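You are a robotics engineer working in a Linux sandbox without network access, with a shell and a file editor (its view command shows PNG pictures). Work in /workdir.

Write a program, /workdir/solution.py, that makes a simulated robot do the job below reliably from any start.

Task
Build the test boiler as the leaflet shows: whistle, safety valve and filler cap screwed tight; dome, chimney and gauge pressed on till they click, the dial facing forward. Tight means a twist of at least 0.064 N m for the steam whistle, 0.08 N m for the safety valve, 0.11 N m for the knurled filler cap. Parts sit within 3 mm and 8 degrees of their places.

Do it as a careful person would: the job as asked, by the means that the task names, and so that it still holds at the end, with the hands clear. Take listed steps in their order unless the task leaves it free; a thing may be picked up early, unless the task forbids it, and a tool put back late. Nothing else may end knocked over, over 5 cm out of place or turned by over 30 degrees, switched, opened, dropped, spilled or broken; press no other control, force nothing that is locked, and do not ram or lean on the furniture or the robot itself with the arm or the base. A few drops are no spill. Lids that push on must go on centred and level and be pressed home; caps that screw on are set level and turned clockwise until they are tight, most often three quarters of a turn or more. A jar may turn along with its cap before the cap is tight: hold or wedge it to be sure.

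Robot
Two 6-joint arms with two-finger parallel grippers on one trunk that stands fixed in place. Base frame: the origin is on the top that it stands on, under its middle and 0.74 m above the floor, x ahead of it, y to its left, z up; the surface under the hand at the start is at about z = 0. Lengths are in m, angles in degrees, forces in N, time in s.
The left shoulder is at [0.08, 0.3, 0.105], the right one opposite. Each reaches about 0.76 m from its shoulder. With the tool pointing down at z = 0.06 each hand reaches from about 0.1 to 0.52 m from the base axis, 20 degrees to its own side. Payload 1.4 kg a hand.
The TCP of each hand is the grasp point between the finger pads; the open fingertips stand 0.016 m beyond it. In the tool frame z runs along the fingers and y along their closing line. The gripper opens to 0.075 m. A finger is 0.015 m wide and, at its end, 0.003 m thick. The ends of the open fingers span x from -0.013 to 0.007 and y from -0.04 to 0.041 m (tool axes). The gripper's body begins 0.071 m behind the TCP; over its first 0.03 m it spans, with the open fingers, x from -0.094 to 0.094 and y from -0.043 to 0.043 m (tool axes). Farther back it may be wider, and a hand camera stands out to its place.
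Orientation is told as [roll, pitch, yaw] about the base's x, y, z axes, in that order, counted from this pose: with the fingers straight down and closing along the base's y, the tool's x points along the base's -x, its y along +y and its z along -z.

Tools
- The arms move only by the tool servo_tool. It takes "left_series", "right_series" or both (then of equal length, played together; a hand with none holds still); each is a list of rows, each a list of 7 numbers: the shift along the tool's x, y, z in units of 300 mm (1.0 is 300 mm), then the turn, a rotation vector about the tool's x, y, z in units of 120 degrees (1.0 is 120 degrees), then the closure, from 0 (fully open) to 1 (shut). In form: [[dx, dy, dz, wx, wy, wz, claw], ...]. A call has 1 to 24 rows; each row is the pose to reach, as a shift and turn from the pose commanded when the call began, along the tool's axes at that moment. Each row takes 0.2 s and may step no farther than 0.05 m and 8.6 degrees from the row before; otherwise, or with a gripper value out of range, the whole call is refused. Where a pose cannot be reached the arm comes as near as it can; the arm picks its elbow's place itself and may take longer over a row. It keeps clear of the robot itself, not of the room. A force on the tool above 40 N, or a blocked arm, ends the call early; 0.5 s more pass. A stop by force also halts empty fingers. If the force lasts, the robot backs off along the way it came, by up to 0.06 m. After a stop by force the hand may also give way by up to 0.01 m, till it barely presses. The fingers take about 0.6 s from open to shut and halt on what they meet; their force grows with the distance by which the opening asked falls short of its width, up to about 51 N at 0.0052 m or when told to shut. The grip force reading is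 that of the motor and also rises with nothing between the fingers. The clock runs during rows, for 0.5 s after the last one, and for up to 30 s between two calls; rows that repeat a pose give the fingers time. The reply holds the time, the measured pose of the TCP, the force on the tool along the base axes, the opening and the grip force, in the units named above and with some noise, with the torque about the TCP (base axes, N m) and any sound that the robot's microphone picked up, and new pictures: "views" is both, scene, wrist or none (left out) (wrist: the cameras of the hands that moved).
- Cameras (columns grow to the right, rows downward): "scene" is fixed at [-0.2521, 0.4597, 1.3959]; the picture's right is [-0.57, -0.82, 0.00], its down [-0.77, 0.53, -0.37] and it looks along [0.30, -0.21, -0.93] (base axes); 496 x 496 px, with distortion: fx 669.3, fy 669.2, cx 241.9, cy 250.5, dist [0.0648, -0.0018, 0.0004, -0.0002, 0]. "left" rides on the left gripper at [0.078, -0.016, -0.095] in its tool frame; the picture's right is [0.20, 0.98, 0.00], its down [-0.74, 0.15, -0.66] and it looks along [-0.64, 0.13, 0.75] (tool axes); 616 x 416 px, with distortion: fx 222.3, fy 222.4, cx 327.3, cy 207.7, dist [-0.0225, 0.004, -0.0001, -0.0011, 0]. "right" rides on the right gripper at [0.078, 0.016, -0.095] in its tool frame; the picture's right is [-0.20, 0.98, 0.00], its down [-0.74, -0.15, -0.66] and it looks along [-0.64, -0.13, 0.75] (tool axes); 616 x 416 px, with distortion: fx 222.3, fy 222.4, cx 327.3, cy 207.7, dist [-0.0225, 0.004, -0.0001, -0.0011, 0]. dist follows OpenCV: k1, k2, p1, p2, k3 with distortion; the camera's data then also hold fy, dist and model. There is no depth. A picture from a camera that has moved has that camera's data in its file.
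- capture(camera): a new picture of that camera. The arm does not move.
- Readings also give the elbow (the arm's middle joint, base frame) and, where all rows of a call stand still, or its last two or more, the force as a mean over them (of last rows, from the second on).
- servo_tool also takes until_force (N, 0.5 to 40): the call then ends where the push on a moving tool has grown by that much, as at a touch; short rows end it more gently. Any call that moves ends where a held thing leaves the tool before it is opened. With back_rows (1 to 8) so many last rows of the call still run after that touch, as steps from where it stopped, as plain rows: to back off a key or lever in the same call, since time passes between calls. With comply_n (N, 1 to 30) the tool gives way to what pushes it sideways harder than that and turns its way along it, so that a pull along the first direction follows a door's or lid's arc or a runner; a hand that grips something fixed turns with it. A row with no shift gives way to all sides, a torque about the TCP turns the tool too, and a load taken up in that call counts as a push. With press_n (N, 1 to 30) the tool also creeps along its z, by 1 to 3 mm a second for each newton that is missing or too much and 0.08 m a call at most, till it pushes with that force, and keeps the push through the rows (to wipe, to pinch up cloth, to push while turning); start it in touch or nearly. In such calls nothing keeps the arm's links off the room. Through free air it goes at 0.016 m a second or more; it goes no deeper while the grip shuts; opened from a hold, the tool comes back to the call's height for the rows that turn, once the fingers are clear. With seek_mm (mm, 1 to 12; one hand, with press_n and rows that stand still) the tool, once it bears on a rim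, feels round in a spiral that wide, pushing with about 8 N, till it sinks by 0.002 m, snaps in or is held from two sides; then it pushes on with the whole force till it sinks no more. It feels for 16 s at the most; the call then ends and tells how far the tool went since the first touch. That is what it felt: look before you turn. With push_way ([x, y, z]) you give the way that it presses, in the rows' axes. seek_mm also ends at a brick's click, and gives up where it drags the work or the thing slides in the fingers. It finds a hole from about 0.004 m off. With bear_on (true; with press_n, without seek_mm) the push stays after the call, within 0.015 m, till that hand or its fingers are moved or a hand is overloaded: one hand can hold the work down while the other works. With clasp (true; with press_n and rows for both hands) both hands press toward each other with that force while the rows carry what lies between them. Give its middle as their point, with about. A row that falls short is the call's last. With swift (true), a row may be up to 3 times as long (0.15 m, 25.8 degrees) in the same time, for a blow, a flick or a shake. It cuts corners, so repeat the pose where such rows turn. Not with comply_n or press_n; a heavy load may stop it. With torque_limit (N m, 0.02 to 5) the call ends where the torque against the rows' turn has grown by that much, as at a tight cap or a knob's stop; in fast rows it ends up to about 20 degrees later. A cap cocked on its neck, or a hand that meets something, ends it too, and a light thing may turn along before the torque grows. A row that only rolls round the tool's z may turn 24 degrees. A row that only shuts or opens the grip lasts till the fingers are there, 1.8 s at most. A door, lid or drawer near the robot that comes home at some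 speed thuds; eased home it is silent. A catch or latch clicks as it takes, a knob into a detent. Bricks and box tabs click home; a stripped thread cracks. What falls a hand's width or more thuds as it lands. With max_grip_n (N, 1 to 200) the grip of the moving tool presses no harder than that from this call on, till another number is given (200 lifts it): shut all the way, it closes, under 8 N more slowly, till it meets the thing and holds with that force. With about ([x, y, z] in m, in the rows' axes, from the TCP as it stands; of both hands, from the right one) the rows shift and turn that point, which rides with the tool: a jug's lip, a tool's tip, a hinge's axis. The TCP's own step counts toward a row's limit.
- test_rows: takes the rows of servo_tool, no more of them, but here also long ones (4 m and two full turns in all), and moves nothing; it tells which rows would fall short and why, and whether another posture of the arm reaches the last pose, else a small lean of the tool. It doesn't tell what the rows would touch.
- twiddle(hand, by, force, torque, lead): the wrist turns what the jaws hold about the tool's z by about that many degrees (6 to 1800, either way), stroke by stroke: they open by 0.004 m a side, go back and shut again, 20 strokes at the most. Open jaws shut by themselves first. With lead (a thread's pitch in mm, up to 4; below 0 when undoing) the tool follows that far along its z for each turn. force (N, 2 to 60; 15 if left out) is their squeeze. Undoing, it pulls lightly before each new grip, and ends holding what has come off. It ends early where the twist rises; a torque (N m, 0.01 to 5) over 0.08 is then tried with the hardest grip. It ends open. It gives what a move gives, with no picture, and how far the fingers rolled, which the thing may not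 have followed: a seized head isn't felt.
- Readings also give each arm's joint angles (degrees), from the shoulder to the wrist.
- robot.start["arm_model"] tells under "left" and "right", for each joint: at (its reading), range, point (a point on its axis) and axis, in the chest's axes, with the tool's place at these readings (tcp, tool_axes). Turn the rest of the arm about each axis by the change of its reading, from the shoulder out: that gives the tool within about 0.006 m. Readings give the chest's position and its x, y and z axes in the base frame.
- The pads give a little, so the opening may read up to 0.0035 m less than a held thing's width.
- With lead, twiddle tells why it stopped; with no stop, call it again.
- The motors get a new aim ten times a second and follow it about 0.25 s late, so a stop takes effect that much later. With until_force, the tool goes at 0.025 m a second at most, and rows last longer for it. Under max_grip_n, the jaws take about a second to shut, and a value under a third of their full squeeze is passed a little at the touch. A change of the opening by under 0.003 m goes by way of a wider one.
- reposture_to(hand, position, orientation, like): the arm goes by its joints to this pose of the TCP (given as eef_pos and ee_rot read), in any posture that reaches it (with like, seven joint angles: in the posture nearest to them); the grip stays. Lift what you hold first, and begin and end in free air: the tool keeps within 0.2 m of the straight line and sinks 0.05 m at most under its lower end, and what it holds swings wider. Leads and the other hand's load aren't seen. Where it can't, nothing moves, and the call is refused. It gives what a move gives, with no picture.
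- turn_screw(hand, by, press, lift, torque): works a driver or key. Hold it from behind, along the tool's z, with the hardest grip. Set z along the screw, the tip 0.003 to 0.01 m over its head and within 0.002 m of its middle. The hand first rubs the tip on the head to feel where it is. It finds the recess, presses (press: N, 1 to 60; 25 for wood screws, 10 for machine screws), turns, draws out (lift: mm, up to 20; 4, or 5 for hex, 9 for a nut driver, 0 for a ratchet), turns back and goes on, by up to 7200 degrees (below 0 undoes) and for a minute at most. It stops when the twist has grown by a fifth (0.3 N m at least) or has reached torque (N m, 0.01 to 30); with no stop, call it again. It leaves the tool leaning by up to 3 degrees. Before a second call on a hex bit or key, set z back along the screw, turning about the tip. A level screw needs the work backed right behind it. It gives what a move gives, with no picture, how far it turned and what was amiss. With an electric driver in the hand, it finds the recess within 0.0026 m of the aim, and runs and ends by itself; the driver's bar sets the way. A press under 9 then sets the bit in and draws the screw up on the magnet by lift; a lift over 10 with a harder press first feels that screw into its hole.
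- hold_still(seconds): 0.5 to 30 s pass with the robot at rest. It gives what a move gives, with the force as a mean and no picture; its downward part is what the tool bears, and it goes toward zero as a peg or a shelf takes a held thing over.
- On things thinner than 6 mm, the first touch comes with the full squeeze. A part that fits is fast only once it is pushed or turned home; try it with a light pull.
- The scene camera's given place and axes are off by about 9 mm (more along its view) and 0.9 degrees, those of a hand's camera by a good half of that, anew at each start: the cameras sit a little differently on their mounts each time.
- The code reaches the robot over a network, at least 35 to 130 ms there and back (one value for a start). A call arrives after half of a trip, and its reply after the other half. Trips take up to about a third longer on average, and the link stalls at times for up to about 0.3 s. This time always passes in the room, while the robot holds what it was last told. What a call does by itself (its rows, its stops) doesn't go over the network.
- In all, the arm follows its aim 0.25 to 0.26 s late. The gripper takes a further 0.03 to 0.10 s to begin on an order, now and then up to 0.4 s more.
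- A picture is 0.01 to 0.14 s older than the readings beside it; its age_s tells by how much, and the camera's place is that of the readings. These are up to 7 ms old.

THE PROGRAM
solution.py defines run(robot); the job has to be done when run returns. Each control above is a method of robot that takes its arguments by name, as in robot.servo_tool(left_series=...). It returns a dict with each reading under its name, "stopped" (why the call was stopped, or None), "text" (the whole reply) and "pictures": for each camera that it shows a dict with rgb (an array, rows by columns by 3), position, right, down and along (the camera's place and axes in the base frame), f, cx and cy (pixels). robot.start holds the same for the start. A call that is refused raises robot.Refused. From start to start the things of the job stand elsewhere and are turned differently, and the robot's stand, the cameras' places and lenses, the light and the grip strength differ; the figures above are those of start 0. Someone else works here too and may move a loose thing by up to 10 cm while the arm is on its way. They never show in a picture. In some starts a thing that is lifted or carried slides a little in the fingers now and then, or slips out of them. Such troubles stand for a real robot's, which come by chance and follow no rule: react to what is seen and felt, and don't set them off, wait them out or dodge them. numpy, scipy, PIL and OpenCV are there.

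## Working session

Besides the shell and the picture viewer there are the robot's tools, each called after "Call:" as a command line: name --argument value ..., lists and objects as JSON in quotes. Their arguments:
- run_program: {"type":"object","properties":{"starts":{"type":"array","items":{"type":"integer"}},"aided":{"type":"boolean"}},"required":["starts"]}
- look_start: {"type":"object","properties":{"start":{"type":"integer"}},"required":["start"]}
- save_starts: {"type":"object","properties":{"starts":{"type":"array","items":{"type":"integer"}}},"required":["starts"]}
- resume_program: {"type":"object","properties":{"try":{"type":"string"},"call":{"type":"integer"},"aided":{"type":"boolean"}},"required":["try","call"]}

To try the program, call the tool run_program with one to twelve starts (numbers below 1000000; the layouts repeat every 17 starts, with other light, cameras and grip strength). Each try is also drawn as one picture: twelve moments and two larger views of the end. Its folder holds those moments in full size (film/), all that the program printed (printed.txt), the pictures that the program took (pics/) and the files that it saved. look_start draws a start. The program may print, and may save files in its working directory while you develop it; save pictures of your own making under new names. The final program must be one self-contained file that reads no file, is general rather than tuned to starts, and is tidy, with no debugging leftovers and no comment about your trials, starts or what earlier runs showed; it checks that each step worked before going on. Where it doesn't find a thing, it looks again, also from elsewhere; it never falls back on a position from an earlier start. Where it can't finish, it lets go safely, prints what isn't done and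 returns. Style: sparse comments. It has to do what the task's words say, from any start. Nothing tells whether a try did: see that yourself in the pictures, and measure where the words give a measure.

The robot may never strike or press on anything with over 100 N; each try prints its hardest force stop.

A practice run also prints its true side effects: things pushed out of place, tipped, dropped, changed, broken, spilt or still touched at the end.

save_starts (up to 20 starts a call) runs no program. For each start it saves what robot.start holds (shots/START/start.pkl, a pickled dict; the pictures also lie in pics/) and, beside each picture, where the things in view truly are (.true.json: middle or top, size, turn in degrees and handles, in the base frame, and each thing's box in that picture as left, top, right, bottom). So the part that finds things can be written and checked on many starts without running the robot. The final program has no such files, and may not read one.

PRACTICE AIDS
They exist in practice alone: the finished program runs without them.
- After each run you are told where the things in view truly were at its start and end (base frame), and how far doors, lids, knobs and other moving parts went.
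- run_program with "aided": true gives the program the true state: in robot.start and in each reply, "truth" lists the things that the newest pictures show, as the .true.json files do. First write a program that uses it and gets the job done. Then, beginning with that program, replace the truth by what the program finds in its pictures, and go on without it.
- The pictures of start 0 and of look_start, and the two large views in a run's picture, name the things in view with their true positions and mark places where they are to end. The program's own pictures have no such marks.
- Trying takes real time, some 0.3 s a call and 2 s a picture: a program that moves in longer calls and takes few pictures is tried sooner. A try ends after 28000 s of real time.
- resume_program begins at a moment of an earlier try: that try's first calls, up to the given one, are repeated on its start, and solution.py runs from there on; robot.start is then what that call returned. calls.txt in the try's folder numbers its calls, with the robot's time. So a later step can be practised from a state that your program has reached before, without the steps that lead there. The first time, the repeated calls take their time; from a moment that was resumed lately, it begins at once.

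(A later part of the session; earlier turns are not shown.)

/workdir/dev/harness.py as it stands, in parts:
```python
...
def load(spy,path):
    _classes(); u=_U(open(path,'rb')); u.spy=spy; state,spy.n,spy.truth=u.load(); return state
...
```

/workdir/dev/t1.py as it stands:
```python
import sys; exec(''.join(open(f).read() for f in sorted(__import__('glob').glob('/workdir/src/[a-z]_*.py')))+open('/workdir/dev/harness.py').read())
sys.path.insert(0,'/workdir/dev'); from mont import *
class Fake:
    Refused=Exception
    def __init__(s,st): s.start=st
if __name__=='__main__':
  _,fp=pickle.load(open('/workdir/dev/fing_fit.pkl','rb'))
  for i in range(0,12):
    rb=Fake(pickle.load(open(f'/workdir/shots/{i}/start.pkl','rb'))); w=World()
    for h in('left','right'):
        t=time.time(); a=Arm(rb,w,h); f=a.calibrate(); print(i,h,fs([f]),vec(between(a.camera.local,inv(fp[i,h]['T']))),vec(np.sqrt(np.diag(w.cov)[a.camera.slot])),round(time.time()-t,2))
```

```bash
cd /workdir; cat src/h_step.py; cat dev/harness.py dev/x12.py build.sh
```

```text
# ---------------------------------------------------------------- one part, from where it stands to its seat

# Where to try next after landing on the rim, along the tool's x and y: the camera is least sure along x.
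PROBES = np.array([(0, 0), (0, 0), (.8, 0), (-.8, 0), (0, .7), (0, -.7), (1.5, .4), (-1.5, -.4), (-1.2, .8), (1.2, -.8)]) * MM
THREAD, LEAD = 4 * MM, MM / (2 * np.pi)
SLIDE = spread((2.5, .15, 4), (.3, 4, .5))
SHOVE = spread((8, 8, .3), (.1, .1, 8))


class Step:
    def __init__(self, job, part, plan):
        self.job, self.world, self.part = job, job.world, part
        self.thing, self.base = job.things[part.name], job.things[part.base]
        self.arm, self.grasp, self.contact, self.spin = plan.arm, plan.grasp, plan.contact, plan.spin
        self.side, self.width = plan.side, plan.side.width

    def seat(self):
        return self.base.pose @ self.part.seat @ turn(z=self.spin)

    def target(self, height, aside=(0, 0)):
        """The tool's pose that puts the held thing this high over its seat."""
        tool = above(self.seat(), height) @ inv(self.thing.local)
        return shift(*(level(tool)[:2, :2] @ aside)) @ tool

    def offset(self):
        return between(self.seat(), self.thing.pose)

    def look(self):
        fits = self.arm.look(*self.job.works, self.thing)
        dbg(self, 'look', fs(fits), 'off', vec(self.offset()), tru(self), 'hand', vec(untwist(self.thing.local @ self.grasp)) if self.arm.load else '')  #DBG
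        return fits

    def approach(self, goal, look):
        """Enters a tight place by the way that leads out of it, correcting by sight."""
        arm, start = self.arm, goal()
        way, q = Space(arm, arm.gap, arm.load).exit(start, arm.need(start, arm.posture(start, 1.5 * DEG)))
        self.job.travel(arm, q)
        for stretch in (way[-2:2:-1], way[2::-1]):
            if stretch:
                look()
                arm.move(*(goal() @ inv(start) @ T for T in stretch))

    # ---- taking

    def taking(self):
        return level(self.thing.pose) @ self.grasp

    def sight(self):
        fit, = self.arm.look(self.thing)
        dbg(self, 'sight', fs([fit]), vec(between(self.arm.pose, self.taking())), tru(self))  #DBG
        if not fit.good:
            raise Trouble(f'the {self.part.name} is not where it was')

    def fetch(self):
        arm, thing = self.arm, self.thing
        arm.grip(opening_for(self.width))
        thing.jolt = doubts(SHOVE)
        self.approach(self.taking, self.sight)
        self.sight()
        if self.part.torque:
            self.orient()
        if arm.miss(self.taking()) > 1.5 * MM:
            arm.settle(self.taking(), 1.5 * MM)
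            self.sight()
        arm.grip(0, self.part.force)
        if abs(arm.gap - self.width) > 5 * MM:
            arm.grip(opening_for(self.width))
            raise Trouble(f'the {self.part.name} is not between the fingers')
        thing.attach(arm)
        arm.load, arm.held, thing.jolt = thing, arm.gap, None
        thing.loosen(np.where(self.side.play < ANY, spread(3, 2.5), spread(.3, .5)), self.contact)
        self.world.assume(arm, thing, inv(self.grasp) @ self.contact, self.side.play, self.contact)
        fits = arm.look(thing)
        dbg(self, 'held', fs(fits), vec(untwist(thing.local @ self.grasp)), tru(self), 'swell %.3f' % thing.swell.value)  #DBG
        thing.jolt, thing.steady = doubts(SLIDE, self.contact), True
        arm.push = np.array([0, 0, self.part.weight])
        self.job.leave(arm)

    def orient(self):
        before = self.thing.local
        self.arm.orient(self.thing)
        change = inv(self.thing.local) @ before
        self.grasp, self.contact = change @ self.grasp, change @ self.contact
        self.spin -= heading(change)

    def let_go(self):
        arm, thing = self.arm, self.thing
        if arm.push.any():
            arm.push = np.zeros(3)
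            arm.drive([arm.q], free=False)
        thing.attach(self.base)
        thing.loosen(spread(.5, .7))
        thing.jolt, thing.steady, thing.ground = doubts(spread(3, 3)), False, 'wood'
        arm.load = None
        arm.grip(min(self.width + self.part.release, FULL_GAP))

    def fix(self):
        """Takes in that the part sits in its seat."""
        self.thing.jolt = None
        self.thing.forget(self.part.seat @ turn(z=self.spin), spread((.4, .4, .15), (.1, .1, .2)), self.base)

    # ---- finding the seat

    def align(self, joints, within):
        """Brings the held thing to where these joint angles would have it."""
        arm = self.arm
        for _ in range(3):
            if arm.miss(arm.bent(joints(), np.zeros(6))[0]) > 3 * MM:
                arm.follow([joints()], free=False)
            arm.dither(joints())
            self.look()
            off = between(self.thing.pose, arm.bent(joints(), np.zeros(6))[0] @ self.thing.local)
            dbg(self, 'align', vec(off))  #DBG
            if norm(off[:2]) < within:
                return

    def dip(self, aside, over, within):
        """Lowers the part on to the seat's rim by the shoulder alone, so that no other joint's friction turns it aside."""
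        arm = self.arm

        def joints(height):
            q = arm.need(self.target(self.part.depth, aside))
            T, J = arm.bent(q, arm.slack)
            return q + np.eye(6)[1] * height / (T[2, :3] @ (J[:3, 1] + np.cross(J[3:, 1], self.thing.local[:3, 3])))

        self.align(lambda: joints(over), within)
        fall = joints(-6.5 * MM) - joints(over)
        arm.drive([arm.q + fall * k / 6 for k in range(1, 7)], free=False)
        dbg(self, 'dipped', np.array(aside) / MM, vec(self.offset()), arm.reply[arm.name + '_eef_pos'], arm.heard)  #DBG
        arm.look()  #DBG
        dbg(self, 'true', tru(self))  #DBG
        return self.offset()[2] - self.part.depth

    def lift(self, height):
        self.arm.move(above(self.arm.pose, height - self.offset()[2]), pace=.2, free=False)

    def sound(self):
        """Stands the part on the rim, beside its seat: the touch tells the depth that one camera cannot."""
        depth = self.part.depth
        self.approach(lambda: self.target(depth + 6 * MM), self.look)
        self.look()
        for _ in range(2):
            felt = self.dip(np.array([4, 4] if self.part.foot else [0, 4]) * MM, 5 * MM, 1.2 * MM)
            self.thing.loosen_depth(self.arm.camera)
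            self.world.assume(self.base, self.thing, above(self.part.seat @ turn(z=self.spin), depth - .5 * MM),
                              spread((ANY, ANY, .4), ANY))
            dbg(self, 'sounded', vec(self.offset()), tru(self))  #DBG
            self.lift(depth + 4 * MM)
            if abs(felt) < 4 * MM:
                return

    def enter(self):
        self.sound()
        for aside in PROBES:
            if self.dip(aside, 3 * MM, .4 * MM) < -2.8 * MM:
                return
            self.lift(self.part.depth + 3 * MM)
        raise Trouble(f'the {self.part.name} does not go on its stud')

    # ---- parts that lie in their seats

    def tipped(self, corner, roll, pitch, height, inside):
        """The tool's pose with one corner of the foot lowest, at these fractions of the lips' height and the leeway."""
        foot = self.part.foot
        pivot = shift(*corner * foot.half)
        tilt = pivot @ turn(x=-corner[1] * roll * DEG) @ turn(y=corner[0] * pitch * foot.pitch * DEG) @ inv(pivot)
        return self.seat() @ shift(*(-corner * inside * foot.leeway), height * self.part.depth) @ tilt @ inv(self.thing.local)

    def tip_in(self):
        """Puts a corner in first and slides it to the lips, which then guide the rest."""
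        arm, space = self.arm, Space(self.arm, self.arm.gap, without=[self.thing])
        ways = [(np.array([x, y]), roll) for x in (1, -1) for y in (1, -1) for roll in (10, 7)]
        corner, roll = max(ways, key=lambda way: way[1] * ease(space, [self.tipped(*way, 1, z, 1) for z in (.3, 2.3)], 6 * MM))
        dbg(self, 'corner', corner, roll)  #DBG
        if self.part.weight:
            self.approach(lambda: self.tipped(corner, roll, 1, 2, 1), self.look)
        else:
            arm.move(self.tipped(corner, roll, 1, 1.6, 1), pace=.4, free=False)
        self.look()
        arm.move(*(self.tipped(corner, roll, 1, z, 1) for z in (1.3, .4)), pace=.1, free=False)
        dbg(self, 'corner in', vec(self.offset()))  #DBG
        arm.move(*(self.tipped(corner, roll, pitch, .4, (-1, 1)) for pitch in (1, 0)), pace=.07, free=False)
        dbg(self, 'edge in', vec(self.offset()))  #DBG
        arm.move(self.tipped(corner, roll, 0, .4, (0, -.8)), pace=.07, free=False)
        dbg(self, 'side', vec(self.offset()))  #DBG
        arm.push[:2] = self.part.weight / 2 * corner[1] * self.seat()[:2, 1]
        arm.move(*(self.tipped(corner, 0, 0, z, (0, -.4)) for z in (.3, -.15)), pace=.1, free=False)
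        dbg(self, 'level', vec(self.offset()))  #DBG
        arm.push[:2] = 0
        arm.move(self.target(-1.5 * MM), pace=.1, free=False)

    def lies_home(self):
        off = self.offset()
        return (abs(off[:2]) < self.part.foot.leeway + 2 * MM).all() and \
            off[2] + abs(off[[4, 3]]) @ self.part.foot.half < .65 * self.part.depth

    def lay(self):
        for _ in range(4):
            if not self.part.weight:
                self.sound()
            self.tip_in()
            self.look()
            if self.lies_home():
                break
            self.lift(self.part.depth + 6 * MM)
        self.let_go()
        self.job.leave(self.arm)
        self.fix()
        self.thing.jolt = doubts(spread(3, 4))
        fit = self.look()[-1]
        if not fit.good or fit.jolted and not self.lies_home():
            raise Trouble(f'the {self.part.name} does not lie in its seat')
        self.thing.jolt = None

    # ---- fittings

    def astride(self, yaw, height):
        """The tool's pose around the fitting as it stands on its stud."""
        return self.base.pose @ self.part.seat @ shift(z=height) @ turn(z=yaw) @ self.grasp

    def arc(self, start, end, height):
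        return [self.astride(yaw, height) for yaw in np.linspace(start, end, int(abs(end - start) / (7.5 * DEG)) + 2)[1:]]

    def sweep(self):
        """The ends of the widest stroke that the hand has room for."""
        space = Space(self.arm, self.width + self.part.release, without=[self.thing])
        ends = [self.spin, self.spin]
        for _ in range(12):
            for k, step in enumerate((-10 * DEG, 10 * DEG)):
                goals = [self.astride(ends[k] + 1.5 * step, height) for height in (0, 5 * MM)]
                if ends[1] - ends[0] < 155 * DEG and ease(space, goals, MM, 2 * DEG) > .04:
                    ends[k] += step
        return ends

    def stroke(self, angle):
        """Turns the fitting clockwise about its stud and tells the twist that is left at the end."""
        axis, start = self.base.pose @ self.part.seat, self.arm.pose
        turns = np.linspace(0, -angle, int(angle / (7.5 * DEG)) + 2)[1:]
        self.arm.move(*(axis @ shift(z=t * LEAD) @ turn(z=t) @ inv(axis) @ start for t in turns), pace=1.3, free=False)
        return self.arm.moment[2]

    def screw(self):
        """Turns stroke by stroke, till the fingers have twice slipped on it with ample twist."""
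        arm, thing = self.arm, self.thing
        self.enter()
        arm.move(self.target(THREAD - 1.5 * MM), pace=.06, free=False)
        if self.grasp[2, 2] > -.995:
            self.let_go()
        self.grasp = self.part.grasp(self.contact)
        (low, high), yaw, turned, twists, firm = self.sweep(), self.spin, 0., [], 0
        dbg(self, 'sweep', round(low / DEG), round(yaw / DEG), round(high / DEG))  #DBG
        while firm < 2:
            if turned > 7 * 2 * np.pi:
                raise Trouble(f'the {self.part.name} does not come tight')
            height = max(THREAD - turned * LEAD, 0)
            if not arm.load:
                thing.local = self.part.seat @ shift(z=height)
                wanted = 0 if firm else THREAD / LEAD - turned
                start, yaw = yaw, min(low + max(wanted, 0) + 45 * DEG, high)
                arm.move(*self.arc(start, yaw, height), pace=1.3)
                if len(twists) in (0, 1, 2, 5):
                    fits = arm.look(*self.job.works)
                    dbg(self, 'back', fs(fits), vec(between(arm.pose, self.astride(yaw, height))), tru(self))  #DBG
                arm.settle(self.astride(yaw, height), 2 * MM)
                arm.grip(0, self.part.force)
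                if abs(arm.gap - self.width) > 5 * MM:
                    raise Trouble(f'the {self.part.name} has come off its stud')
            twists.append(self.stroke(yaw - low))
            turned, yaw = turned + yaw - low, low
            firm = firm + 1 if twists[-1] - min(np.median(twists[:5]), .08) > 1.6 * self.part.torque else 0
            dbg(self, 'stroke', round(turned / DEG), arm.moment, ((arm.aim - arm.q) / DEG).round(2)[5], firm, extra(arm.reply))  #DBG
            self.let_go() if arm.load else arm.grip(self.width + self.part.release)
        self.fix()
        self.job.leave(arm)

    def press(self):
        """Pushes ever harder till the part clicks."""
        arm, arm.heard = self.arm, ''
        self.enter()
        for lead in np.arange(2, 16, 2) * MM:
            if 'snap' in arm.heard or 'click' in arm.heard:
                self.let_go()
                self.fix()
                self.job.leave(arm)
                return
            arm.move(self.target(-lead), pace=.06, free=False)
            dbg(self, 'press', vec(self.offset()), arm.moment, arm.heard)  #DBG
        raise Trouble(f'the {self.part.name} does not click')

    def carry_out(self):
        self.fetch()
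        save(self.arm.robot, (self.job, self), self.thing.name + '_held')  #DBG
        if self.part.torque:
            self.screw()
        elif self.part.clicks:
            self.press()
        else:
            self.lay()
        if self.part.name == 'barrel':
            self.job.works.append(self.thing)
        self.look()  #DBG
        truly(self.arm.robot, self.thing.name, self.base.name)  #DBG
        save(self.arm.robot, (self.job, self), self.thing.name + '_done')  #DBG


# ---- dev harness
import pickle, time, sys
np.set_printoptions(suppress=True,linewidth=200,precision=2)
NAMES={'ceramic burner':'burner','copper boiler barrel':'barrel','steam whistle':'whistle','safety valve':'valve','knurled filler cap':'cap','brass steam dome':'dome','black chimney':'chimney','pressure gauge':'gauge','boiler firebox':'firebox','boiler leaflet':'leaflet'}
def vec(v): return (np.asarray(v)/spread(1,1)).round(2)
def slim(r,dt):
    r=dict(r,real=dt)
    if r.get('pictures'): r['pictures']={k:dict(p,rgb=cv2.imencode('.jpg',p['rgb'],[cv2.IMWRITE_JPEG_QUALITY,97,cv2.IMWRITE_JPEG_SAMPLING_FACTOR,cv2.IMWRITE_JPEG_SAMPLING_FACTOR_444])[1]) for k,p in r['pictures'].items()}
    return r
def fat(r):
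    if r.get('pictures'): r=dict(r,pictures={k:dict(p,rgb=cv2.imdecode(p['rgb'],1) if p['rgb'].ndim<3 else p['rgb']) for k,p in r['pictures'].items()})
    return r
class Spy:
    def __init__(s,robot):
        s.robot=robot; s.start=robot.start; s.Refused=robot.Refused; s.n=0; s.log=[]; s.truth={}; s.note(robot.start); s.tag=''
    def note(s,r):
        for t in r.get('truth') or []:
            s.truth[NAMES.get(t['name'],t['name'])]=t
    def __getattr__(s,k):
        if k.startswith('__'): raise AttributeError(k)
        f=getattr(s.robot,k)
        def call(**kw):
            t0=time.time(); r=f(**kw); s.n+=1; s.note(r); s.log.append((k,kw,slim(r,time.time()-t0),s.tag)); return r
        return call
    def true(s,name):
        t=s.truth[name]; return shift(*t['centre'][:2],t['foot_top_z'][0])@turn(z=t['yaw']*DEG)
    def dump(s): pickle.dump((s.start,s.log),open('log.pkl','wb')); pickle.dump(SEEN,open('seen.pkl','wb'))
def overlay(arm,name=None,s=3,crop=None,gamma=.7):
    pic=arm.picture; view=inv(arm.camera.pose); items=[(t.shape,view@t.pose) for t in arm.world.things.values()]+[(arm.fingers(),inv(arm.camera.local))]
    im=cv2.resize((255*(pic.rgb[...,::-1]/255.)**gamma).astype(np.uint8),None,fx=s,fy=s,interpolation=cv2.INTER_CUBIC)
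    for k,(m,T) in enumerate(items):
        o=Outline(pic,m,T,items[:k]+items[k+1:])
        for p in ((o.pixels[::2]+.5)*s-.5).round().astype(int): im[p[1]:p[1]+1+(s>3),p[0]:p[0]+1+(s>3)]=(0,255,0)
    if crop: im=im[crop[2]*s:crop[3]*s,crop[0]*s:crop[1]*s]
    if name: cv2.imwrite(name+'.png',im)
    return im
def fs(fits): return ' '.join('[%.2f n%d s%.1f%s]'%(f.score,f.count,getattr(f,'surprise',-1),(' g%.2f'%f.gain if hasattr(f,'gain') else '')+(' JOLT' if f.jolted else '')+('' if f.good else ' BAD')) for f in fits)
class _P(pickle.Pickler):
    def persistent_id(s,o): return 'spy' if isinstance(o,Spy) else None
class _U(pickle.Unpickler):
    def persistent_load(s,k): return s.spy
def _classes():
    import types
    m=sys.modules.setdefault('solmod',types.ModuleType('solmod'))
    for k,v in list(globals().items()):
        if isinstance(v,type) and v.__module__ in (globals().get('__name__'),'builtins','solmod') and v.__name__==k and k not in ('Spy','_P','_U','Fake','Rb','P','Playback'):
            v.__module__='solmod'; setattr(m,k,v)
def save(spy,state,name):
    flush()
    try: _classes(); _P(open(name+'.ck','wb')).dump((state,spy.n,spy.truth)); LINES.append('checkpoint %s call %d'%(name,spy.n))
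    except Exception as e: LINES.append('no checkpoint %r'%e)
def load(spy,path):
    _classes(); u=_U(open(path,'rb')); u.spy=spy; state,spy.n,spy.truth=u.load(); return state
LINES=[]
def dbg(who,*a):
    arm=who if isinstance(who,Arm) else getattr(who,'arm',None)
    head='n%d t%.0f %s g%.1f F%s'%(arm.robot.n,arm.reply['time_s'],arm.name[0],arm.gap/MM,arm.force.round().astype(int)) if arm else ''
    LINES.append(' '.join(map(str,(head,)+a)))
    if arm: arm.robot.tag=a[0]
def flush(): open('dbg.txt','w').write('\n'.join(LINES)+'\n')
def truly(rb,*ns): dbg(None,'TRUE',*['%s %s yaw %s tilt %s z %s |'%(n,rb.truth[n]['centre'],rb.truth[n]['yaw'],rb.truth[n]['tilt'],rb.truth[n]['foot_top_z']) for n in ns])
def aided_things(rb,job):
    w=job.world
    for n in SOLIDS:
        if n in rb.truth: w.things[n]=Thing(w,n,rb.true(n),spread((3,3,.2),(.05,.05,2)),ground='table' if n in('firebox','leaflet') else 'tray')
    job.works=[w.things['firebox']]
def aided_job(robot):
    rb=Spy(robot); job=Job(rb); aided_things(rb,job)
    return rb,job
def tru(s):
    rb=s.arm.robot; t=rb.truth.get(s.thing.name); b=rb.truth.get('firebox')
    if not t or not b: return ''
    B=shift(*b['centre'][:2],0)@turn(z=b['yaw']*DEG); seat=B@(PARTS[1].seat if s.part.base=='barrel' else EYE)@s.part.seat@turn(z=s.spin); mid=s.thing.shape.bounds.mean(0)
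    est=apply(s.thing.pose,mid)
    if norm(est-apply(seat,mid))<.06: est=apply(seat@inv(s.seat()),est)
    return 'err%s tilt%d'%(((est-t['centre'])/MM).round(1),t['tilt'])
def extra(r):
    return [l for l in r['text'].split('\n') if not l.startswith(('left_','right_','chest','time_s','left joints','right joints','head pan','stops so far'))]
VIEWS=[]
_spot=World.spot
def _spy_spot(self,picture,camera,thing,extras=(),**kw):
    fit=_spot(self,picture,camera,thing,extras,**kw); view=inv(camera.pose)
    VIEWS.append(dict(pic=picture,name=thing.name,T=fit.T,Tf=view@thing.pose,cam=camera.pose,ground=thing.ground,score=fit.score,n=camera.parent.robot.n if camera.parent else 0,held=isinstance(thing.parent,Arm),
        others=[(t.shape,view@t.pose) for t in self.things.values() if t is not thing]+list(extras)))
    return fit
SEEN=[]
def _rec_spot(self,picture,camera,thing,extras=()):
    fit=_spot(self,picture,camera,thing,extras); view=inv(camera.pose); a=camera.parent
    if a is not None and hasattr(a.robot,'n'):
        SEEN.append(dict(n=a.robot.n,arm=a.name,name=thing.name,T=fit.T,score=fit.score,cam=camera.pose,local=camera.local,gap=a.gap,q=a.q,slack=a.slack,ground=thing.ground,swell=thing.swell.value,
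            held=isinstance(thing.parent,Arm),poses={t.name:view@t.pose for t in self.things.values()},parents={t.name:t.parent and t.parent.name for t in self.things.values()}))
    return fit
World.spot=_rec_spot
#END HARNESS
def run(robot):
    t0=time.time(); rb=Spy(robot); job=Job(rb)
    try:
        job.survey(); aided_things(rb,job); save(rb,(job,None),'surveyed')
        for part in PARTS:
            s=job.plan(part); dbg(s,'PLAN',part.name,vec(untwist(s.grasp)),s.spin/DEG,'real %.0f'%(time.time()-t0))
            s.carry_out()
        job.park()
    except Trouble as e: print('trouble',e)
    finally: rb.dump(); flush(); print('real %.0f cpu %.0f'%(time.time()-t0,time.process_time()))
#!/bin/bash
# usage: build.sh [dev tail files...]; without arguments: the final program (no #DBG lines)
cd /workdir
if [ $# -eq 0 ]; then cat src/[a-z]_*.py | grep -v '#DBG' > solution.py; else cat src/[a-z]_*.py "$@" > solution.py; fi
python3 -m py_compile solution.py; rm -rf __pycache__
```

```bash
cd /workdir; for d in runs/029_*; do echo == $d; sed -e 's/  */ /g' $d/dbg.txt | grep -E "PLAN|dipped|sounded| true |corner|edge in| side |level|TRUE|sweep|held|STOP" | cut -c1-170 | head -62; done
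```

```text
== runs/029_start34
n23 t18 l g74.9 F[ 0 -1 -3] PLAN burner [ 0. 0. 25. 180. -0. 0.] 180.0 real 35
n37 t51 l g29.1 F[1 1 4] held [0.46 n666 s1.8] [ 1.18 0.36 -1.05 0.07 -0.11 -0.07] err[-0.1 -0.1 0. ] tilt0 swell 0.004
checkpoint burner_held call 38
n49 t77 l g29.1 F[-1 0 8] dipped [4. 4.] [-3.31 -3.58 3.05 0.61 -1.21 -0.09] [0.1839, 0.187, 0.0392] 
n50 t77 l g29.1 F[-1 0 8] true err[-0.3 -1.1 -1.9] tilt0
n50 t77 l g29.1 F[-1 0 8] sounded [-2.79 -3.46 4. 0.61 -1.22 -0.09] err[-0.5 -0.6 -1. ] tilt0
n51 t78 l g29.1 F[ 0 0 -3] corner [ 1 -1] 10
n54 t83 l g29.1 F[ 0 -1 1] corner in [-2.45 2.63 7.27 9.94 4.77 0.64]
n55 t87 l g29.1 F[-1 3 -2] edge in [ 0.07 1.74 4.12 9.98 1.17 -0.25]
n56 t89 l g29.1 F[-3 2 -2] side [-0.36 -1.05 4.86 10.34 0.38 -0.1 ]
n57 t94 l g29.1 F[ 1 -1 3] level [-0.26 -0.42 -0.32 0.4 -0.14 0.18]
 TRUE burner [0.185, 0.205, 0.02] yaw 90.0 tilt 0 z [0.012, 0.028] | firebox [0.185, 0.195, 0.03] yaw -90.0 tilt 0 z [0.0, 0.06] |
n63 t100 l g37.6 F[ 0 1 -2] PLAN barrel [ 0. 1.55 41.96 162. -0. -0. ] 0.0 real 130
n77 t130 l g55.8 F[ 0 -1 0] held [0.36 n1306 s1.5] [ 0.03 -0.06 -0.76 -0.06 0.3 -0.07] err[ 0.2 -2.1 0. ] tilt0 swell 0.001
checkpoint barrel_held call 78
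n78 t132 l g55.8 F[ 0 0 -8] corner [-1 -1] 7
n88 t149 l g55.8 F[ 1 0 -4] corner in [ 7.27 2.54 9.6 6.73 -2.88 -0.27]
n89 t153 l g55.8 F[-1 0 -7] edge in [-0.19 4.6 7.9 6.91 -2.27 0.37]
n90 t156 l g55.8 F[ 3 0 -4] side [ 1.17 -0.44 6.45 7.4 -0.53 0.23]
n91 t160 l g55.8 F[ 4 0 -2] level [ 0.42 -1.82 0.03 -0.18 -0.11 0.33]
 TRUE barrel [0.185, 0.205, 0.074] yaw -90.0 tilt 0 z [0.036, 0.112] | firebox [0.185, 0.195, 0.03] yaw -90.0 tilt 0 z [0.0, 0.06] |
n99 t175 l g62.5 F[-2 0 -1] PLAN whistle [ 0. 0. 33. 23.49 -178.46 -0. ] 29.999999999999996 real 239
n111 t198 l g10.6 F[0 0 5] held [0.56 n153 s1.4] [ 0.4 -0.01 0.7 0.01 0.04 -0.22] err[-0.2 -1.1 -0.7] tilt0 swell 0.002
checkpoint whistle_held call 112
n124 t221 l g10.6 F[ 0 0 11] dipped [0. 4.] [-0.05 3.4 9.57 -1.23 1.91 -0.37] [0.1892, 0.2428, 0.1438] 
n125 t221 l g10.6 F[ 0 0 11] true err[0.6 1.4 2.4] tilt3
n125 t221 l g10.6 F[ 0 0 11] sounded [ 0.88 3.81 8.11 -1.24 1.93 -0.36] err[1.4 0.8 0.9] tilt3
n132 t239 l g10.6 F[-1 1 6] dipped [0. 0.] [-0.28 0.89 5. -1.33 2.6 -0.21] [0.1863, 0.2416, 0.1406] 
n133 t239 l g10.6 F[-1 1 6] true err[0.5 1.1 0.8] tilt1
n134 t242 l g10.6 F[ 3 -1 4] sweep -38 32 122
 TRUE whistle [0.185, 0.249, 0.123] yaw -59.0 tilt 0 z [0.103, 0.142] | barrel [0.185, 0.205, 0.074] yaw -90.0 tilt 0 z [0.036, 0.112] |
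n200 t412 l g21.7 F[-2 0 -2] PLAN valve [ 0. 0. 33. 46.59 -173.87 -0. ] 14.999999999999998 real 602
n214 t432 l g12.7 F[-1 2 1] held [0.56 n166 s0.2] [-1.17 -0.02 -0.89 0.05 -0.23 0.14] err[-0.5 0.1 -0.1] tilt1 swell 0.003
checkpoint valve_held call 215
n227 t460 l g12.7 F[-1 1 10] dipped [0. 4.] [-1.88 2.56 9.4 -0.41 0.93 -0.2 ] [0.185, 0.1539, 0.1417] 
n228 t460 l g12.7 F[-1 1 10] true err[-0.9 0.2 1.6] tilt1
n228 t460 l g12.7 F[-1 1 10] sounded [-1.25 3.13 8.21 -0.41 0.94 -0.2 ] err[-0.1 -0.3 0.4] tilt1
n237 t484 l g12.7 F[-3 0 6] dipped [0. 0.] [-0.12 0.47 6.01 -0.69 1.11 0.06] [0.1825, 0.1521, 0.1395] 
n238 t484 l g12.7 F[-3 0 6] true err[-0.3 -0.1 1.2] tilt1
n245 t502 l g12.7 F[-2 1 6] dipped [0. 0.] [-0.52 0.08 5.88 -0.81 1.14 0.28] [0.1821, 0.1517, 0.1393] 
n246 t502 l g12.7 F[-2 1 6] true err[0.2 0.2 1.1] tilt0
n247 t504 l g12.7 F[ 3 -2 5] sweep -64 16 96
 TRUE valve [0.185, 0.162, 0.119] yaw -75.0 tilt 0 z [0.103, 0.135] | barrel [0.185, 0.206, 0.074] yaw -90.0 tilt 0 z [0.036, 0.112] |
n313 t672 l g24.6 F[-1 1 -2] PLAN cap [ 0. 0. 23. 155.88 -90. 0. ] 255.0 real 966
n327 t697 l g20.8 F[-1 2 1] held [0.57 n117 s0.6] [ 1.32 0.01 1.84 0.04 0.34 -0.6 ] err[ 0.9 -1.9 -0.3] tilt1 swell 0.001
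checkpoint cap_held call 328
n340 t721 l g20.8 F[0 2 8] dipped [0. 4.] [-2.7 -0.82 7.81 -0.6 -0.89 -0.32] [0.1845, 0.1053, 0.1347] 
n341 t721 l g20.8 F[0 2 8] true err[-0.1 -0.7 0.7] tilt1
n341 t721 l g20.8 F[0 2 8] sounded [-2.53 -1.02 8.17 -0.6 -0.89 -0.32] err[-0.2 -0.5 1.1] tilt1
n348 t738 l g20.8 F[-3 1 7] dipped [0. 0.] [-0.13 -0.58 6.74 -0.84 -0.74 -0.02] [0.1821, 0.1051, 0.1333] 
n349 t738 l g20.8 F[-3 1 7] true err[-0.6 -0.3 0.6] tilt1
n354 t750 l g20.8 F[-2 1 6] dipped [0. 0.] [ 0.27 -0.95 6.67 -0.64 -0.65 -0.14] [0.1821, 0.1054, 0.1333] 
n355 t750 l g20.8 F[-2 1 6] true err[-0.9 0.2 0.6] tilt1
n361 t765 l g20.8 F[-2 2 6] dipped [0.8 0. ] [ 0.24 -0.51 6.75 -0.88 -0.95 -0.04] [0.1823, 0.1049, 0.1333] 
n362 t765 l g20.8 F[-2 2 6] true err[-1. -0.3 0.6] tilt1
n371 t788 l g20.8 F[-1 2 6] dipped [-0.8 0. ] [ 0.62 -0.91 6.93 -0.63 -0.65 0.27] [0.1819, 0.1052, 0.1334] 
n372 t788 l g20.8 F[-1 2 6] true err[-1.3 0.2 0.8] tilt0
n378 t803 l g20.8 F[-2 1 5] dipped [0. 0.7] [ 0.38 -0.37 6.72 -0.67 -0.78 -0.04] [0.1822, 0.105, 0.1331] 
n379 t803 l g20.8 F[-2 1 5] true err[-1.2 -0.4 0.6] tilt1
n387 t824 l g20.8 F[-2 2 5] dipped [ 0. -0.7] [ 0.9 -0.35 6.92 -0.74 -0.81 -0.11] [0.1816, 0.1046, 0.1333] 
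n388 t824 l g20.8 F[-2 2 5] true err[-1.7 -0.3 0.8] tilt1
n392 t834 l g20.8 F[-1 1 7] dipped [1.5 0.4] [-0.51 1.66 8.46 -0.58 -0.65 -0.01] [0.1826, 0.1025, 0.1349] 
== runs/029_start44
n24 t32 r g75.2 F[ 0 -2 -1] PLAN burner [ 0. 0. 25. 180. -0. 0.] 0.0 real 36
n36 t46 r g29.4 F[ 1 -1 0] held [0.41 n663 s1.4] [-0.61 -0.13 -1.86 -0.18 -0.54 -0.04] err[0.8 0.7 0.2] tilt0 swell 0.004
checkpoint burner_held call 37
n49 t72 r g29.4 F[-3 0 10] dipped [4. 4.] [-5.13 -4.19 5.47 -0.42 -0.76 0.04] [0.1858, -0.186, 0.0411] 
n50 t72 r g29.4 F[-3 0 10] true err[-0.1 0.6 0.5] tilt1
n50 t72 r g29.4 F[-3 0 10] sounded [-5.86 -4.01 4.07 -0.42 -0.74 0.04] err[ 0. 1.4 -0.9] tilt1
n51 t74 r g29.4 F[ 0 -1 -1] corner [1 1] 10
n54 t78 r g29.4 F[0 0 1] corner in [ -1.81 -3.08 7.28 -10.1 4.98 -0.35]
n55 t82 r g29.4 F[-1 -2 -1] edge in [ 0.04 -1.08 4.53 -10. 0.6 0.59]
n56 t84 r g29.4 F[-3 -1 -2] side [ -0.83 0.25 5.22 -10.28 0.16 0.59]
n57 t89 r g29.4 F[0 2 3] level [ 0.29 0.43 -0.92 -0.77 -0.29 0.15]
 TRUE burner [0.185, -0.195, 0.02] yaw -90.0 tilt 0 z [0.012, 0.028] | firebox [0.185, -0.205, 0.03] yaw -90.0 tilt 0 z [0.0, 0.06] |
n63 t94 r g37.4 F[ 1 1 -2] PLAN barrel [ 0. 0. 42.2 180. -0. 0. ] 0.0 real 128
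n77 t118 r g55.5 F[-2 -1 2] held [0.26 n1381 s0.8] [ 1.99 0.07 1.43 -0.31 0.81 0.17] err[2.1 0. 0.1] tilt0 swell 0.001
checkpoint barrel_held call 78
n78 t120 r g55.5 F[-2 -6 -8] corner [1 1] 10
n85 t132 r g55.5 F[ 1 1 -4] corner in [ -6.17 -3.38 8.92 -10.56 2.44 -0.4 ]
n86 t136 r g55.5 F[-2 0 -6] edge in [ 1.98 -0.82 7.43 -9.83 1.51 0.06]
n87 t138 r g55.5 F[-3 -2 -7] side [ 2.23 -0.5 6.46 -10.94 -0.15 0.08]
n88 t143 r g55.5 F[-2 0 1] level [ 0.93 1.6 1.38 -0.63 -0.35 0.02]
 TRUE barrel [0.185, -0.195, 0.074] yaw -90.0 tilt 0 z [0.036, 0.112] | firebox [0.185, -0.205, 0.03] yaw -90.0 tilt 0 z [0.0, 0.06] |
n95 t152 r g62.7 F[-1 -3 -1] PLAN whistle [ 0. 0. 33. 23.49 -178.46 -0. ] 119.99999999999999 real 214
n107 t172 r g10.7 F[0 0 5] held [0.49 n143 s0.4] [-0.03 -0.04 -0.21 -0.07 0.44 0.03] err[-0.8 1. -0.5] tilt0 swell 0.000
checkpoint whistle_held call 108
n124 t208 r g10.7 F[-1 -1 6] dipped [0. 4.] [-0.54 3.02 8.3 -0.59 0.86 -0.11] [0.1876, -0.1512, 0.1423] 
n125 t208 r g10.7 F[-1 -1 6] true err[1.1 2.5 1.1] tilt1
n125 t208 r g10.7 F[-1 -1 6] sounded [-0.46 3.02 8.18 -0.59 0.86 -0.11] err[1.1 2.5 1. ] tilt1
n132 t224 r g10.7 F[-1 -2 6] dipped [0. 0.] [ 0.08 -0.12 7.93 -0.48 0.65 -0. ] [0.1896, -0.1535, 0.142] 
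n133 t224 r g10.7 F[-1 -2 6] true err[1.2 2.1 0.7] tilt1
n141 t245 r g10.7 F[-2 -1 7] dipped [0. 0.] [-0.21 0.35 7.87 -0.38 1.06 0.12] [0.1895, -0.1532, 0.142] 
n142 t245 r g10.7 F[-2 -1 7] true err[0.9 2.4 0.7] tilt2
n150 t267 r g10.7 F[-1 -3 0] dipped [0.8 0. ] [ 1. 0.89 4.75 -0.38 1.21 0.04] [0.1903, -0.1521, 0.1388] 
n151 t267 r g10.7 F[-1 -3 0] true err[0.7 2.5 0.5] tilt0
n152 t268 r g10.7 F[3 3 4] sweep 42 122 202
 TRUE whistle [0.185, -0.151, 0.123] yaw 31.0 tilt 0 z [0.103, 0.142] | barrel [0.185, -0.195, 0.074] yaw -90.0 tilt 0 z [0.036, 0.112] |
n218 t431 r g21.8 F[ 0 -2 -3] PLAN valve [ -1.35 -0.78 32.86 -44.08 164.5 3.86] 45.0 real 668
n230 t447 r g12.7 F[2 2 6] held [0.36 n184 s0.7] [ 0.5 -0.09 -1.49 -0.01 -0.23 -0.36] err[ 0.6 2. -0. ] tilt1 swell 0.000
checkpoint valve_held call 231
n245 t477 r g12.7 F[-1 -2 8] dipped [0. 4.] [-2.6 3.77 7.21 -2.2 0.81 0.16] [0.1874, -0.2372, 0.1376] 
n246 t477 r g12.7 F[-1 -2 8] true err[ 2.7 -0.4 -0.6] tilt2
n246 t477 r g12.7 F[-1 -2 8] sounded [-3.29 3.51 8.1 -2.19 0.8 0.16] err[ 2. -0.1 0.3] tilt2
n255 t499 r g12.7 F[-2 -3 5] dipped [0. 0.] [ 0.89 1.73 5.5 -1.43 0.48 0.06] [0.1886, -0.2413, 0.135] 
n256 t499 r g12.7 F[-2 -3 5] true err[1.3 0.6 0.7] tilt1
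n258 t503 r g23.7 F[1 1 1] sweep 2 42 152
 TRUE valve [0.185, -0.239, 0.119] yaw -46.0 tilt 0 z [0.103, 0.135] | barrel [0.185, -0.195, 0.074] yaw -90.0 tilt 0 z [0.036, 0.112] |
n329 t674 r g23.7 F[ 0 -1 -2] PLAN cap [ 0. 0. 23. 23.49 -178.46 -0. ] 75.0 real 997
n341 t692 r g20.3 F[1 1 3] held [0.38 n99 s0.5] [ 0.63 -0.05 -0.27 -0.01 -0.02 -0.16] err[ 0.3 -0.4 -0.3] tilt0 swell -0.002
checkpoint cap_held call 342
n357 t728 r g20.3 F[0 0 8] dipped [0. 4.] [-0.08 3.21 7.44 -1.29 2.48 -0.16] [0.1871, -0.2799, 0.1305] 
n358 t728 r g20.3 F[0 0 8] true err[ 1.3 -0.5 0.3] tilt1
n358 t728 r g20.3 F[0 0 8] sounded [-0.56 3.17 8.14 -1.29 2.48 -0.16] err[ 0.8 -0.4 1. ] tilt1
n367 t750 r g20.3 F[-2 0 4] dipped [0. 0.] [ 0.94 0.75 6.41 -0.75 2.13 0.03] [0.1876, -0.2825, 0.1287] 
n368 t750 r g20.3 F[-2 0 4] true err[ 1.5 -0.2 0.3] tilt0
n377 t773 r g20.2 F[-2 0 6] dipped [0. 0.] [ 0.56 0.41 6.35 -0.8 2.18 -0.04] [0.1875, -0.2826, 0.1287] 
n378 t773 r g20.2 F[-2 0 6] true err[ 1. -0.4 0.2] tilt0
n383 t784 r g20.2 F[-2 0 8] dipped [0.8 0. ] [ 0.91 0.12 6.23 -0.92 2.21 -0.03] [0.1879, -0.2828, 0.1288] 
n384 t784 r g20.2 F[-2 0 8] true err[ 0.3 -0.8 0.1] tilt0
n393 t806 r g20.2 F[-2 0 6] dipped [-0.8 0. ] [ 0.7 0.31 6.37 -1.04 2.11 0.27] [0.1879, -0.2828, 0.1288] 
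n394 t806 r g20.2 F[-2 0 6] true err[ 0.1 -0.5 0.3] tilt0
n401 t823 r g20.2 F[-2 -2 6] dipped [0. 0.7] [ 0.5 0.81 6.69 -0.97 2.21 0.18] [0.1878, -0.2821, 0.1292] 
n402 t823 r g20.2 F[-2 -2 6] true err[ 1.1 -0. 0.6] tilt0
n411 t846 r g20.2 F[-1 -1 5] dipped [ 0. -0.7] [ 0.93 0.06 6.07 -0.72 2.24 0.05] [0.1878, -0.2826, 0.1289] 
```

```bash
cd /workdir; cat > dev/t7.py <<'E'
import pickle,sys
for run in sys.argv[2:]:
    st,log=pickle.load(open(run+'/log.pkl','rb'))
    print(run)
    for i,(k,kw,r,tag) in enumerate(log):
        if tag=='dipped' and k=='capture':
            p=log[i-1][2]
            for t in r.get('truth') or []:
                if sys.argv[1] in t['name']: print(i+1,t['centre'],t['foot_top_z'],t['tilt'],p['left_eef_pos'],p['right_eef_pos'],[ (u['name'][:6],u['centre']) for u in r['truth'] if 'barrel' in u['name']])
E
python3 dev/t7.py cap runs/029_start34 runs/029_start44 | tail -32; cat runs/029_start34/printed.txt | tail -30
```

```text
238 [0.131, -0.153, 0.014] [0.004, 0.023] 0 [0.1825, 0.1521, 0.1395] [0.2933, -0.3017, 0.3684] [('copper', [0.185, 0.205, 0.074])]
246 [0.131, -0.153, 0.014] [0.004, 0.023] 0 [0.1821, 0.1517, 0.1393] [0.2933, -0.3015, 0.3682] [('copper', [0.185, 0.205, 0.074])]
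341 [0.188, 0.119, 0.12] [0.111, 0.13] 1 [0.1845, 0.1053, 0.1347] [0.2929, -0.3011, 0.3683] [('copper', [0.185, 0.206, 0.074])]
349 [0.186, 0.119, 0.119] [0.109, 0.129] 1 [0.1821, 0.1051, 0.1333] [0.2928, -0.3011, 0.3683] [('copper', [0.185, 0.205, 0.074])]
355 [0.186, 0.119, 0.119] [0.109, 0.128] 1 [0.1821, 0.1054, 0.1333] [0.2928, -0.3011, 0.3683] [('copper', [0.185, 0.205, 0.074])]
362 [0.186, 0.119, 0.119] [0.109, 0.128] 1 [0.1823, 0.1049, 0.1333] [0.2928, -0.3011, 0.3683] [('copper', [0.185, 0.205, 0.074])]
372 [0.186, 0.119, 0.119] [0.109, 0.128] 0 [0.1819, 0.1052, 0.1334] [0.2928, -0.3011, 0.3683] [('copper', [0.185, 0.205, 0.074])]
379 [0.186, 0.119, 0.119] [0.109, 0.128] 1 [0.1822, 0.105, 0.1331] [0.2928, -0.3011, 0.3683] [('copper', [0.186, 0.205, 0.074])]
388 [0.186, 0.119, 0.119] [0.109, 0.128] 1 [0.1816, 0.1046, 0.1333] [0.2927, -0.3013, 0.3683] [('copper', [0.186, 0.205, 0.074])]
393 [0.187, 0.116, 0.12] [0.111, 0.13] 1 [0.1826, 0.1025, 0.1349] [0.2927, -0.3012, 0.3683] [('copper', [0.185, 0.205, 0.074])]
403 [0.186, 0.119, 0.119] [0.109, 0.128] 0 [0.1821, 0.1055, 0.1335] [0.2927, -0.3013, 0.3683] [('copper', [0.186, 0.205, 0.074])]
410 [0.186, 0.119, 0.119] [0.109, 0.128] 1 [0.1827, 0.1054, 0.1333] [0.2927, -0.3012, 0.3683] [('copper', [0.186, 0.205, 0.074])]
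419 [0.186, 0.117, 0.12] [0.111, 0.13] 1 [0.1825, 0.103, 0.135] [0.2927, -0.3012, 0.3683] [('copper', [0.185, 0.205, 0.074])]
runs/029_start44
50 [0.132, -0.593, 0.014] [0.004, 0.023] 0 [0.2982, 0.3016, 0.3702] [0.1858, -0.186, 0.0411] [('copper', [0.207, 0.095, 0.042])]
125 [0.132, -0.593, 0.014] [0.004, 0.023] 0 [0.2953, 0.3025, 0.3716] [0.1876, -0.1512, 0.1423] [('copper', [0.185, -0.195, 0.074])]
133 [0.132, -0.593, 0.014] [0.004, 0.023] 0 [0.295, 0.3026, 0.3716] [0.1896, -0.1535, 0.142] [('copper', [0.185, -0.195, 0.074])]
142 [0.132, -0.593, 0.014] [0.004, 0.023] 0 [0.2948, 0.3026, 0.3716] [0.1895, -0.1532, 0.142] [('copper', [0.185, -0.195, 0.074])]
151 [0.132, -0.593, 0.014] [0.004, 0.023] 0 [0.2946, 0.3027, 0.3716] [0.1903, -0.1521, 0.1388] [('copper', [0.185, -0.195, 0.074])]
246 [0.132, -0.593, 0.014] [0.004, 0.023] 0 [0.2935, 0.3027, 0.371] [0.1874, -0.2372, 0.1376] [('copper', [0.185, -0.195, 0.074])]
256 [0.132, -0.593, 0.014] [0.004, 0.023] 0 [0.2933, 0.3027, 0.3712] [0.1886, -0.2413, 0.135] [('copper', [0.185, -0.195, 0.074])]
358 [0.185, -0.278, 0.12] [0.111, 0.13] 1 [0.2929, 0.3028, 0.371] [0.1871, -0.2799, 0.1305] [('copper', [0.185, -0.195, 0.074])]
368 [0.185, -0.281, 0.119] [0.109, 0.128] 0 [0.2928, 0.3028, 0.371] [0.1876, -0.2825, 0.1287] [('copper', [0.185, -0.195, 0.074])]
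378 [0.185, -0.281, 0.119] [0.109, 0.128] 0 [0.2928, 0.3028, 0.3709] [0.1875, -0.2826, 0.1287] [('copper', [0.185, -0.195, 0.074])]
384 [0.186, -0.281, 0.119] [0.109, 0.128] 0 [0.2928, 0.3028, 0.3709] [0.1879, -0.2828, 0.1288] [('copper', [0.185, -0.195, 0.074])]
394 [0.186, -0.281, 0.119] [0.109, 0.128] 0 [0.2928, 0.3028, 0.3709] [0.1879, -0.2828, 0.1288] [('copper', [0.185, -0.195, 0.074])]
402 [0.185, -0.281, 0.119] [0.109, 0.128] 0 [0.2928, 0.3028, 0.3709] [0.1878, -0.2821, 0.1292] [('copper', [0.185, -0.195, 0.074])]
412 [0.185, -0.281, 0.119] [0.109, 0.128] 0 [0.2928, 0.3028, 0.3709] [0.1878, -0.2826, 0.1289] [('copper', [0.185, -0.195, 0.074])]
422 [0.186, -0.281, 0.119] [0.109, 0.128] 0 [0.2928, 0.3028, 0.3709] [0.1885, -0.282, 0.1292] [('copper', [0.186, -0.195, 0.074])]
428 [0.184, -0.281, 0.12] [0.111, 0.13] 0 [0.2928, 0.3028, 0.3709] [0.1862, -0.2827, 0.131] [('copper', [0.186, -0.195, 0.074])]
438 [0.186, -0.28, 0.119] [0.109, 0.129] 1 [0.2926, 0.3029, 0.3707] [0.1886, -0.2818, 0.1296] [('copper', [0.185, -0.194, 0.074])]
448 [0.186, -0.281, 0.119] [0.109, 0.128] 1 [0.2926, 0.3029, 0.3707] [0.1892, -0.2831, 0.1294] [('copper', [0.186, -0.195, 0.074])]
trouble the cap does not go on its stud
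real 1324 cpu 76
```

```bash
cd /workdir; cat dev/ed.py dev/dry.py dev/off.py; cat > dev/t8.py <<'E'
import pickle,sys,glob,numpy as np
for run in sorted(glob.glob('runs/02[0-9]_*')):
    try: st,log=pickle.load(open(run+'/log.pkl','rb'))
    except Exception as e: continue
    print(run,[max([r[2].get(h+'_grip_force',0) for r in log]+[0]) for h in('left','right')])
E
python3 dev/t8.py; grep -h stroke runs/029_*/dbg.txt | awk '{print $NF, $(NF-1), $0}' | grep -E "stroke 1[3-9][0-9][0-9]" | sed -e 's/  */ /g' | cut -c1-110
```

```text
def sub(f,a,b):
    f='/workdir/'+f; s=open(f).read(); assert s.count(a)==1,(f,a,s.count(a)); open(f,'w').write(s.replace(a,b))
def cut(f,a,b,new):
    f='/workdir/'+f; s=open(f).read(); assert s.count(a)==1,(f,a,s.count(a)); i=s.index(a); j=s.index(b,i+1) if b else len(s); open(f,'w').write(s[:i]+new+s[j:])
# ideal robot stub: checks the built program for reach and python errors (no real pictures)
import sys,pickle,copy,os,json,types,numpy as np
exec(open('/workdir/solution.py').read())
CUR={}
_init=Step.__init__
def _i(s,*a,**k): _init(s,*a,**k); CUR.update(step=s,strokes=0)
Step.__init__=_i
World.spot=lambda s,*a,**k: types.SimpleNamespace(score=.5,count=100,surprise=1,jolted=False,good=True)
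Arm.orient=lambda s,t:t.spin(.3)
_stroke=Step.stroke
def _s(s,a):
    _stroke(s,a); CUR['strokes']+=a; return .4 if CUR['strokes']>1440*DEG else .05
Step.stroke=_s
_lg=Step.let_go
def _l(s):
    s.arm.push=np.array([0,0,s.part.weight]); s.arm.move(s.target(0),free=False); _lg(s)
Step.let_go=_l
_dip=Step.dip
def _d(s,aside,*a):
    _dip(s,aside,*a)
    if aside[1]>.003: s.arm.move(s.target(s.part.depth-.0005,aside),free=False); return 0.
    return -.004
Step.dip=_d
Arm.strain=lambda s,q:np.zeros(6)
save=lambda *a:None
class Rb:
    Refused=Exception
    def __init__(s,i):
        d='/workdir/shots/%s/'%i; s.start=pickle.load(open(d+'start.pkl','rb')); T={}
        for f in('scene','left','right'):
            for t in json.load(open(d+'pics/000_%s.true.json'%f))['things']: T[t['name']]=t
        s.start['truth']=list(T.values()); s.r=copy.deepcopy(s.start); del s.r['pictures']; s.k={h:Chain(s.start,h) for h in('left','right')}
        s.aim={h:np.array(s.r[h+'_joint angles'])[s.k[h].real]*DEG for h in s.k}; s.q=copy.deepcopy(s.aim); s.pics=0
    def servo_tool(s,**kw):
        for h,k in s.k.items():
            if h+'_series' in kw:
                T=k.forward(s.aim[h])[0]; assert len(kw[h+'_series'])<=24
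                for row in kw[h+'_series']:
                    q=k.inverse(T@twist(np.array(row[:6])*spread(300,120)),s.aim[h]); assert q is not None; s.aim[h]=q; s.q[h]=np.clip(s.q[h],q-DRAG,q+DRAG)
                T=k.forward(s.q[h])[0]; r=s.r; r[h+'_eef_pos']=T[:3,3].round(4); r[h+'_ee_rot']=Rotation.from_matrix((T@DOWN)[:3,:3]).as_euler('xyz',degrees=True).round(1)
                q=np.zeros(7); q[k.real]=(s.q[h]/DEG).round(1); r[h+'_joint angles']=q; r[h+'_finger_gap']=.075*(1-row[6]) if row[6]<1 else CUR['step'].width-MM
                r['time_s']+=.5+.2*len(kw[h+'_series']); r['text']='heard: snap'; r['stopped']=None
        return dict(s.r)
    def capture(s,camera):
        p=dict(s.start['pictures'][camera]); p['rgb']=p['rgb']*0; s.pics+=1; return dict(pictures={camera:p})
    def test_rows(s,**kw): return dict(text='ok')
os.chdir('/tmp')
for i in sys.argv[1:]:
    LINES.clear(); rb=Rb(i); run(rb); print(i,'dry ok t%.0f pics %d'%(rb.r['time_s'],rb.pics),[l.split(' F')[1].split('] ',1)[1] for l in LINES if 'corner [' in l or 'sweep' in l],'|',[l for l in LINES if 'PLAN' in l][-1][:60])
exec(open('/workdir/dev/t1.py').read().split("if __name__")[0])
import json
def offline(i):
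    d='/workdir/shots/%s/'%i; st=pickle.load(open(d+'start.pkl','rb')); T={}
    for f in('scene','left','right'):
        for t in json.load(open(d+'pics/000_%s.true.json'%f))['things']: T[t['name']]=t
    st['truth']=list(T.values()); return aided_job(Fake(st))
runs/020_start0 [51.4, 0.2]
runs/020_start5 [0.2, 52.6]
runs/021_start0 [51.1, 0.2]
runs/022_start0 [51.9, 0.2]
runs/023_start0 [50.9, 0.2]
runs/024_start5 [0.1, 24.9]
runs/025_start0 [52.0, 0.2]
runs/025_start11 [0.2, 58.7]
runs/025_start13 [56.4, 0.2]
runs/025_start2 [51.4, 0.2]
runs/025_start5 [0.2, 52.5]
runs/025_start8 [56.9, 0.2]
runs/026_start34 [0.1, 0.1]
runs/026_start35 [0.1, 0.2]
runs/026_start37 [0.1, 0.2]
runs/026_start44 [0.2, 25.2]
runs/026_start48 [0.3, 0.1]
runs/026_start50 [0.2, 0.2]
runs/027_start34 [51.9, 0.3]
runs/027_start44 [0.2, 52.6]
runs/029_start34 [51.6, 0.3]
runs/029_start44 [0.2, 52.9]
[] 0 n186 t377 l g10.8 F[ 2 -1 3] stroke 1350 [ 0.06 -0.05 0.02] -1.27 0 []
[] 1 n192 t391 l g10.7 F[ 1 -2 2] stroke 1485 [-0.03 -0.05 0.22] -2.3 1 []
[] 2 n196 t400 l g10.8 F[ 0 -1 1] stroke 1530 [-0.05 -0.1 0.17] -1.71 2 []
[] 0 n300 t644 l g12.9 F[ 0 -2 1] stroke 1360 [-0.04 -0.05 0.07] -1.09 0 []
[] 1 n306 t659 l g12.9 F[ 2 -2 1] stroke 1485 [-0.04 -0.02 0.26] -2.53 1 []
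[] 2 n310 t667 l g12.5 F[ 1 -2 1] stroke 1530 [-0.02 -0.05 0.22] -2.47 2 []
[] 0 n204 t400 r g10.7 F[2 0 1] stroke 1360 [0.32 0.01 0.04] 1.73 0 []
[] 1 n210 t413 r g10.5 F[2 1 3] stroke 1485 [-0.15 -0.01 0.35] 3.12 1 []
[] 2 n214 t422 r g10.3 F[3 1 2] stroke 1530 [ 0.18 -0.04 0.33] 3.56 2 []
[] 0 n315 t640 r g12.8 F[ 2 -1 1] stroke 1350 [ 0.21 -0.02 0.08] 1.36 0 []
[] 1 n321 t655 r g13.1 F[2 1 2] stroke 1485 [-0.07 -0.03 0.22] 2.24 1 []
[] 2 n325 t663 r g12.4 F[1 2 3] stroke 1530 [-0.07 -0.06 0.2 ] 1.88 2 []
```

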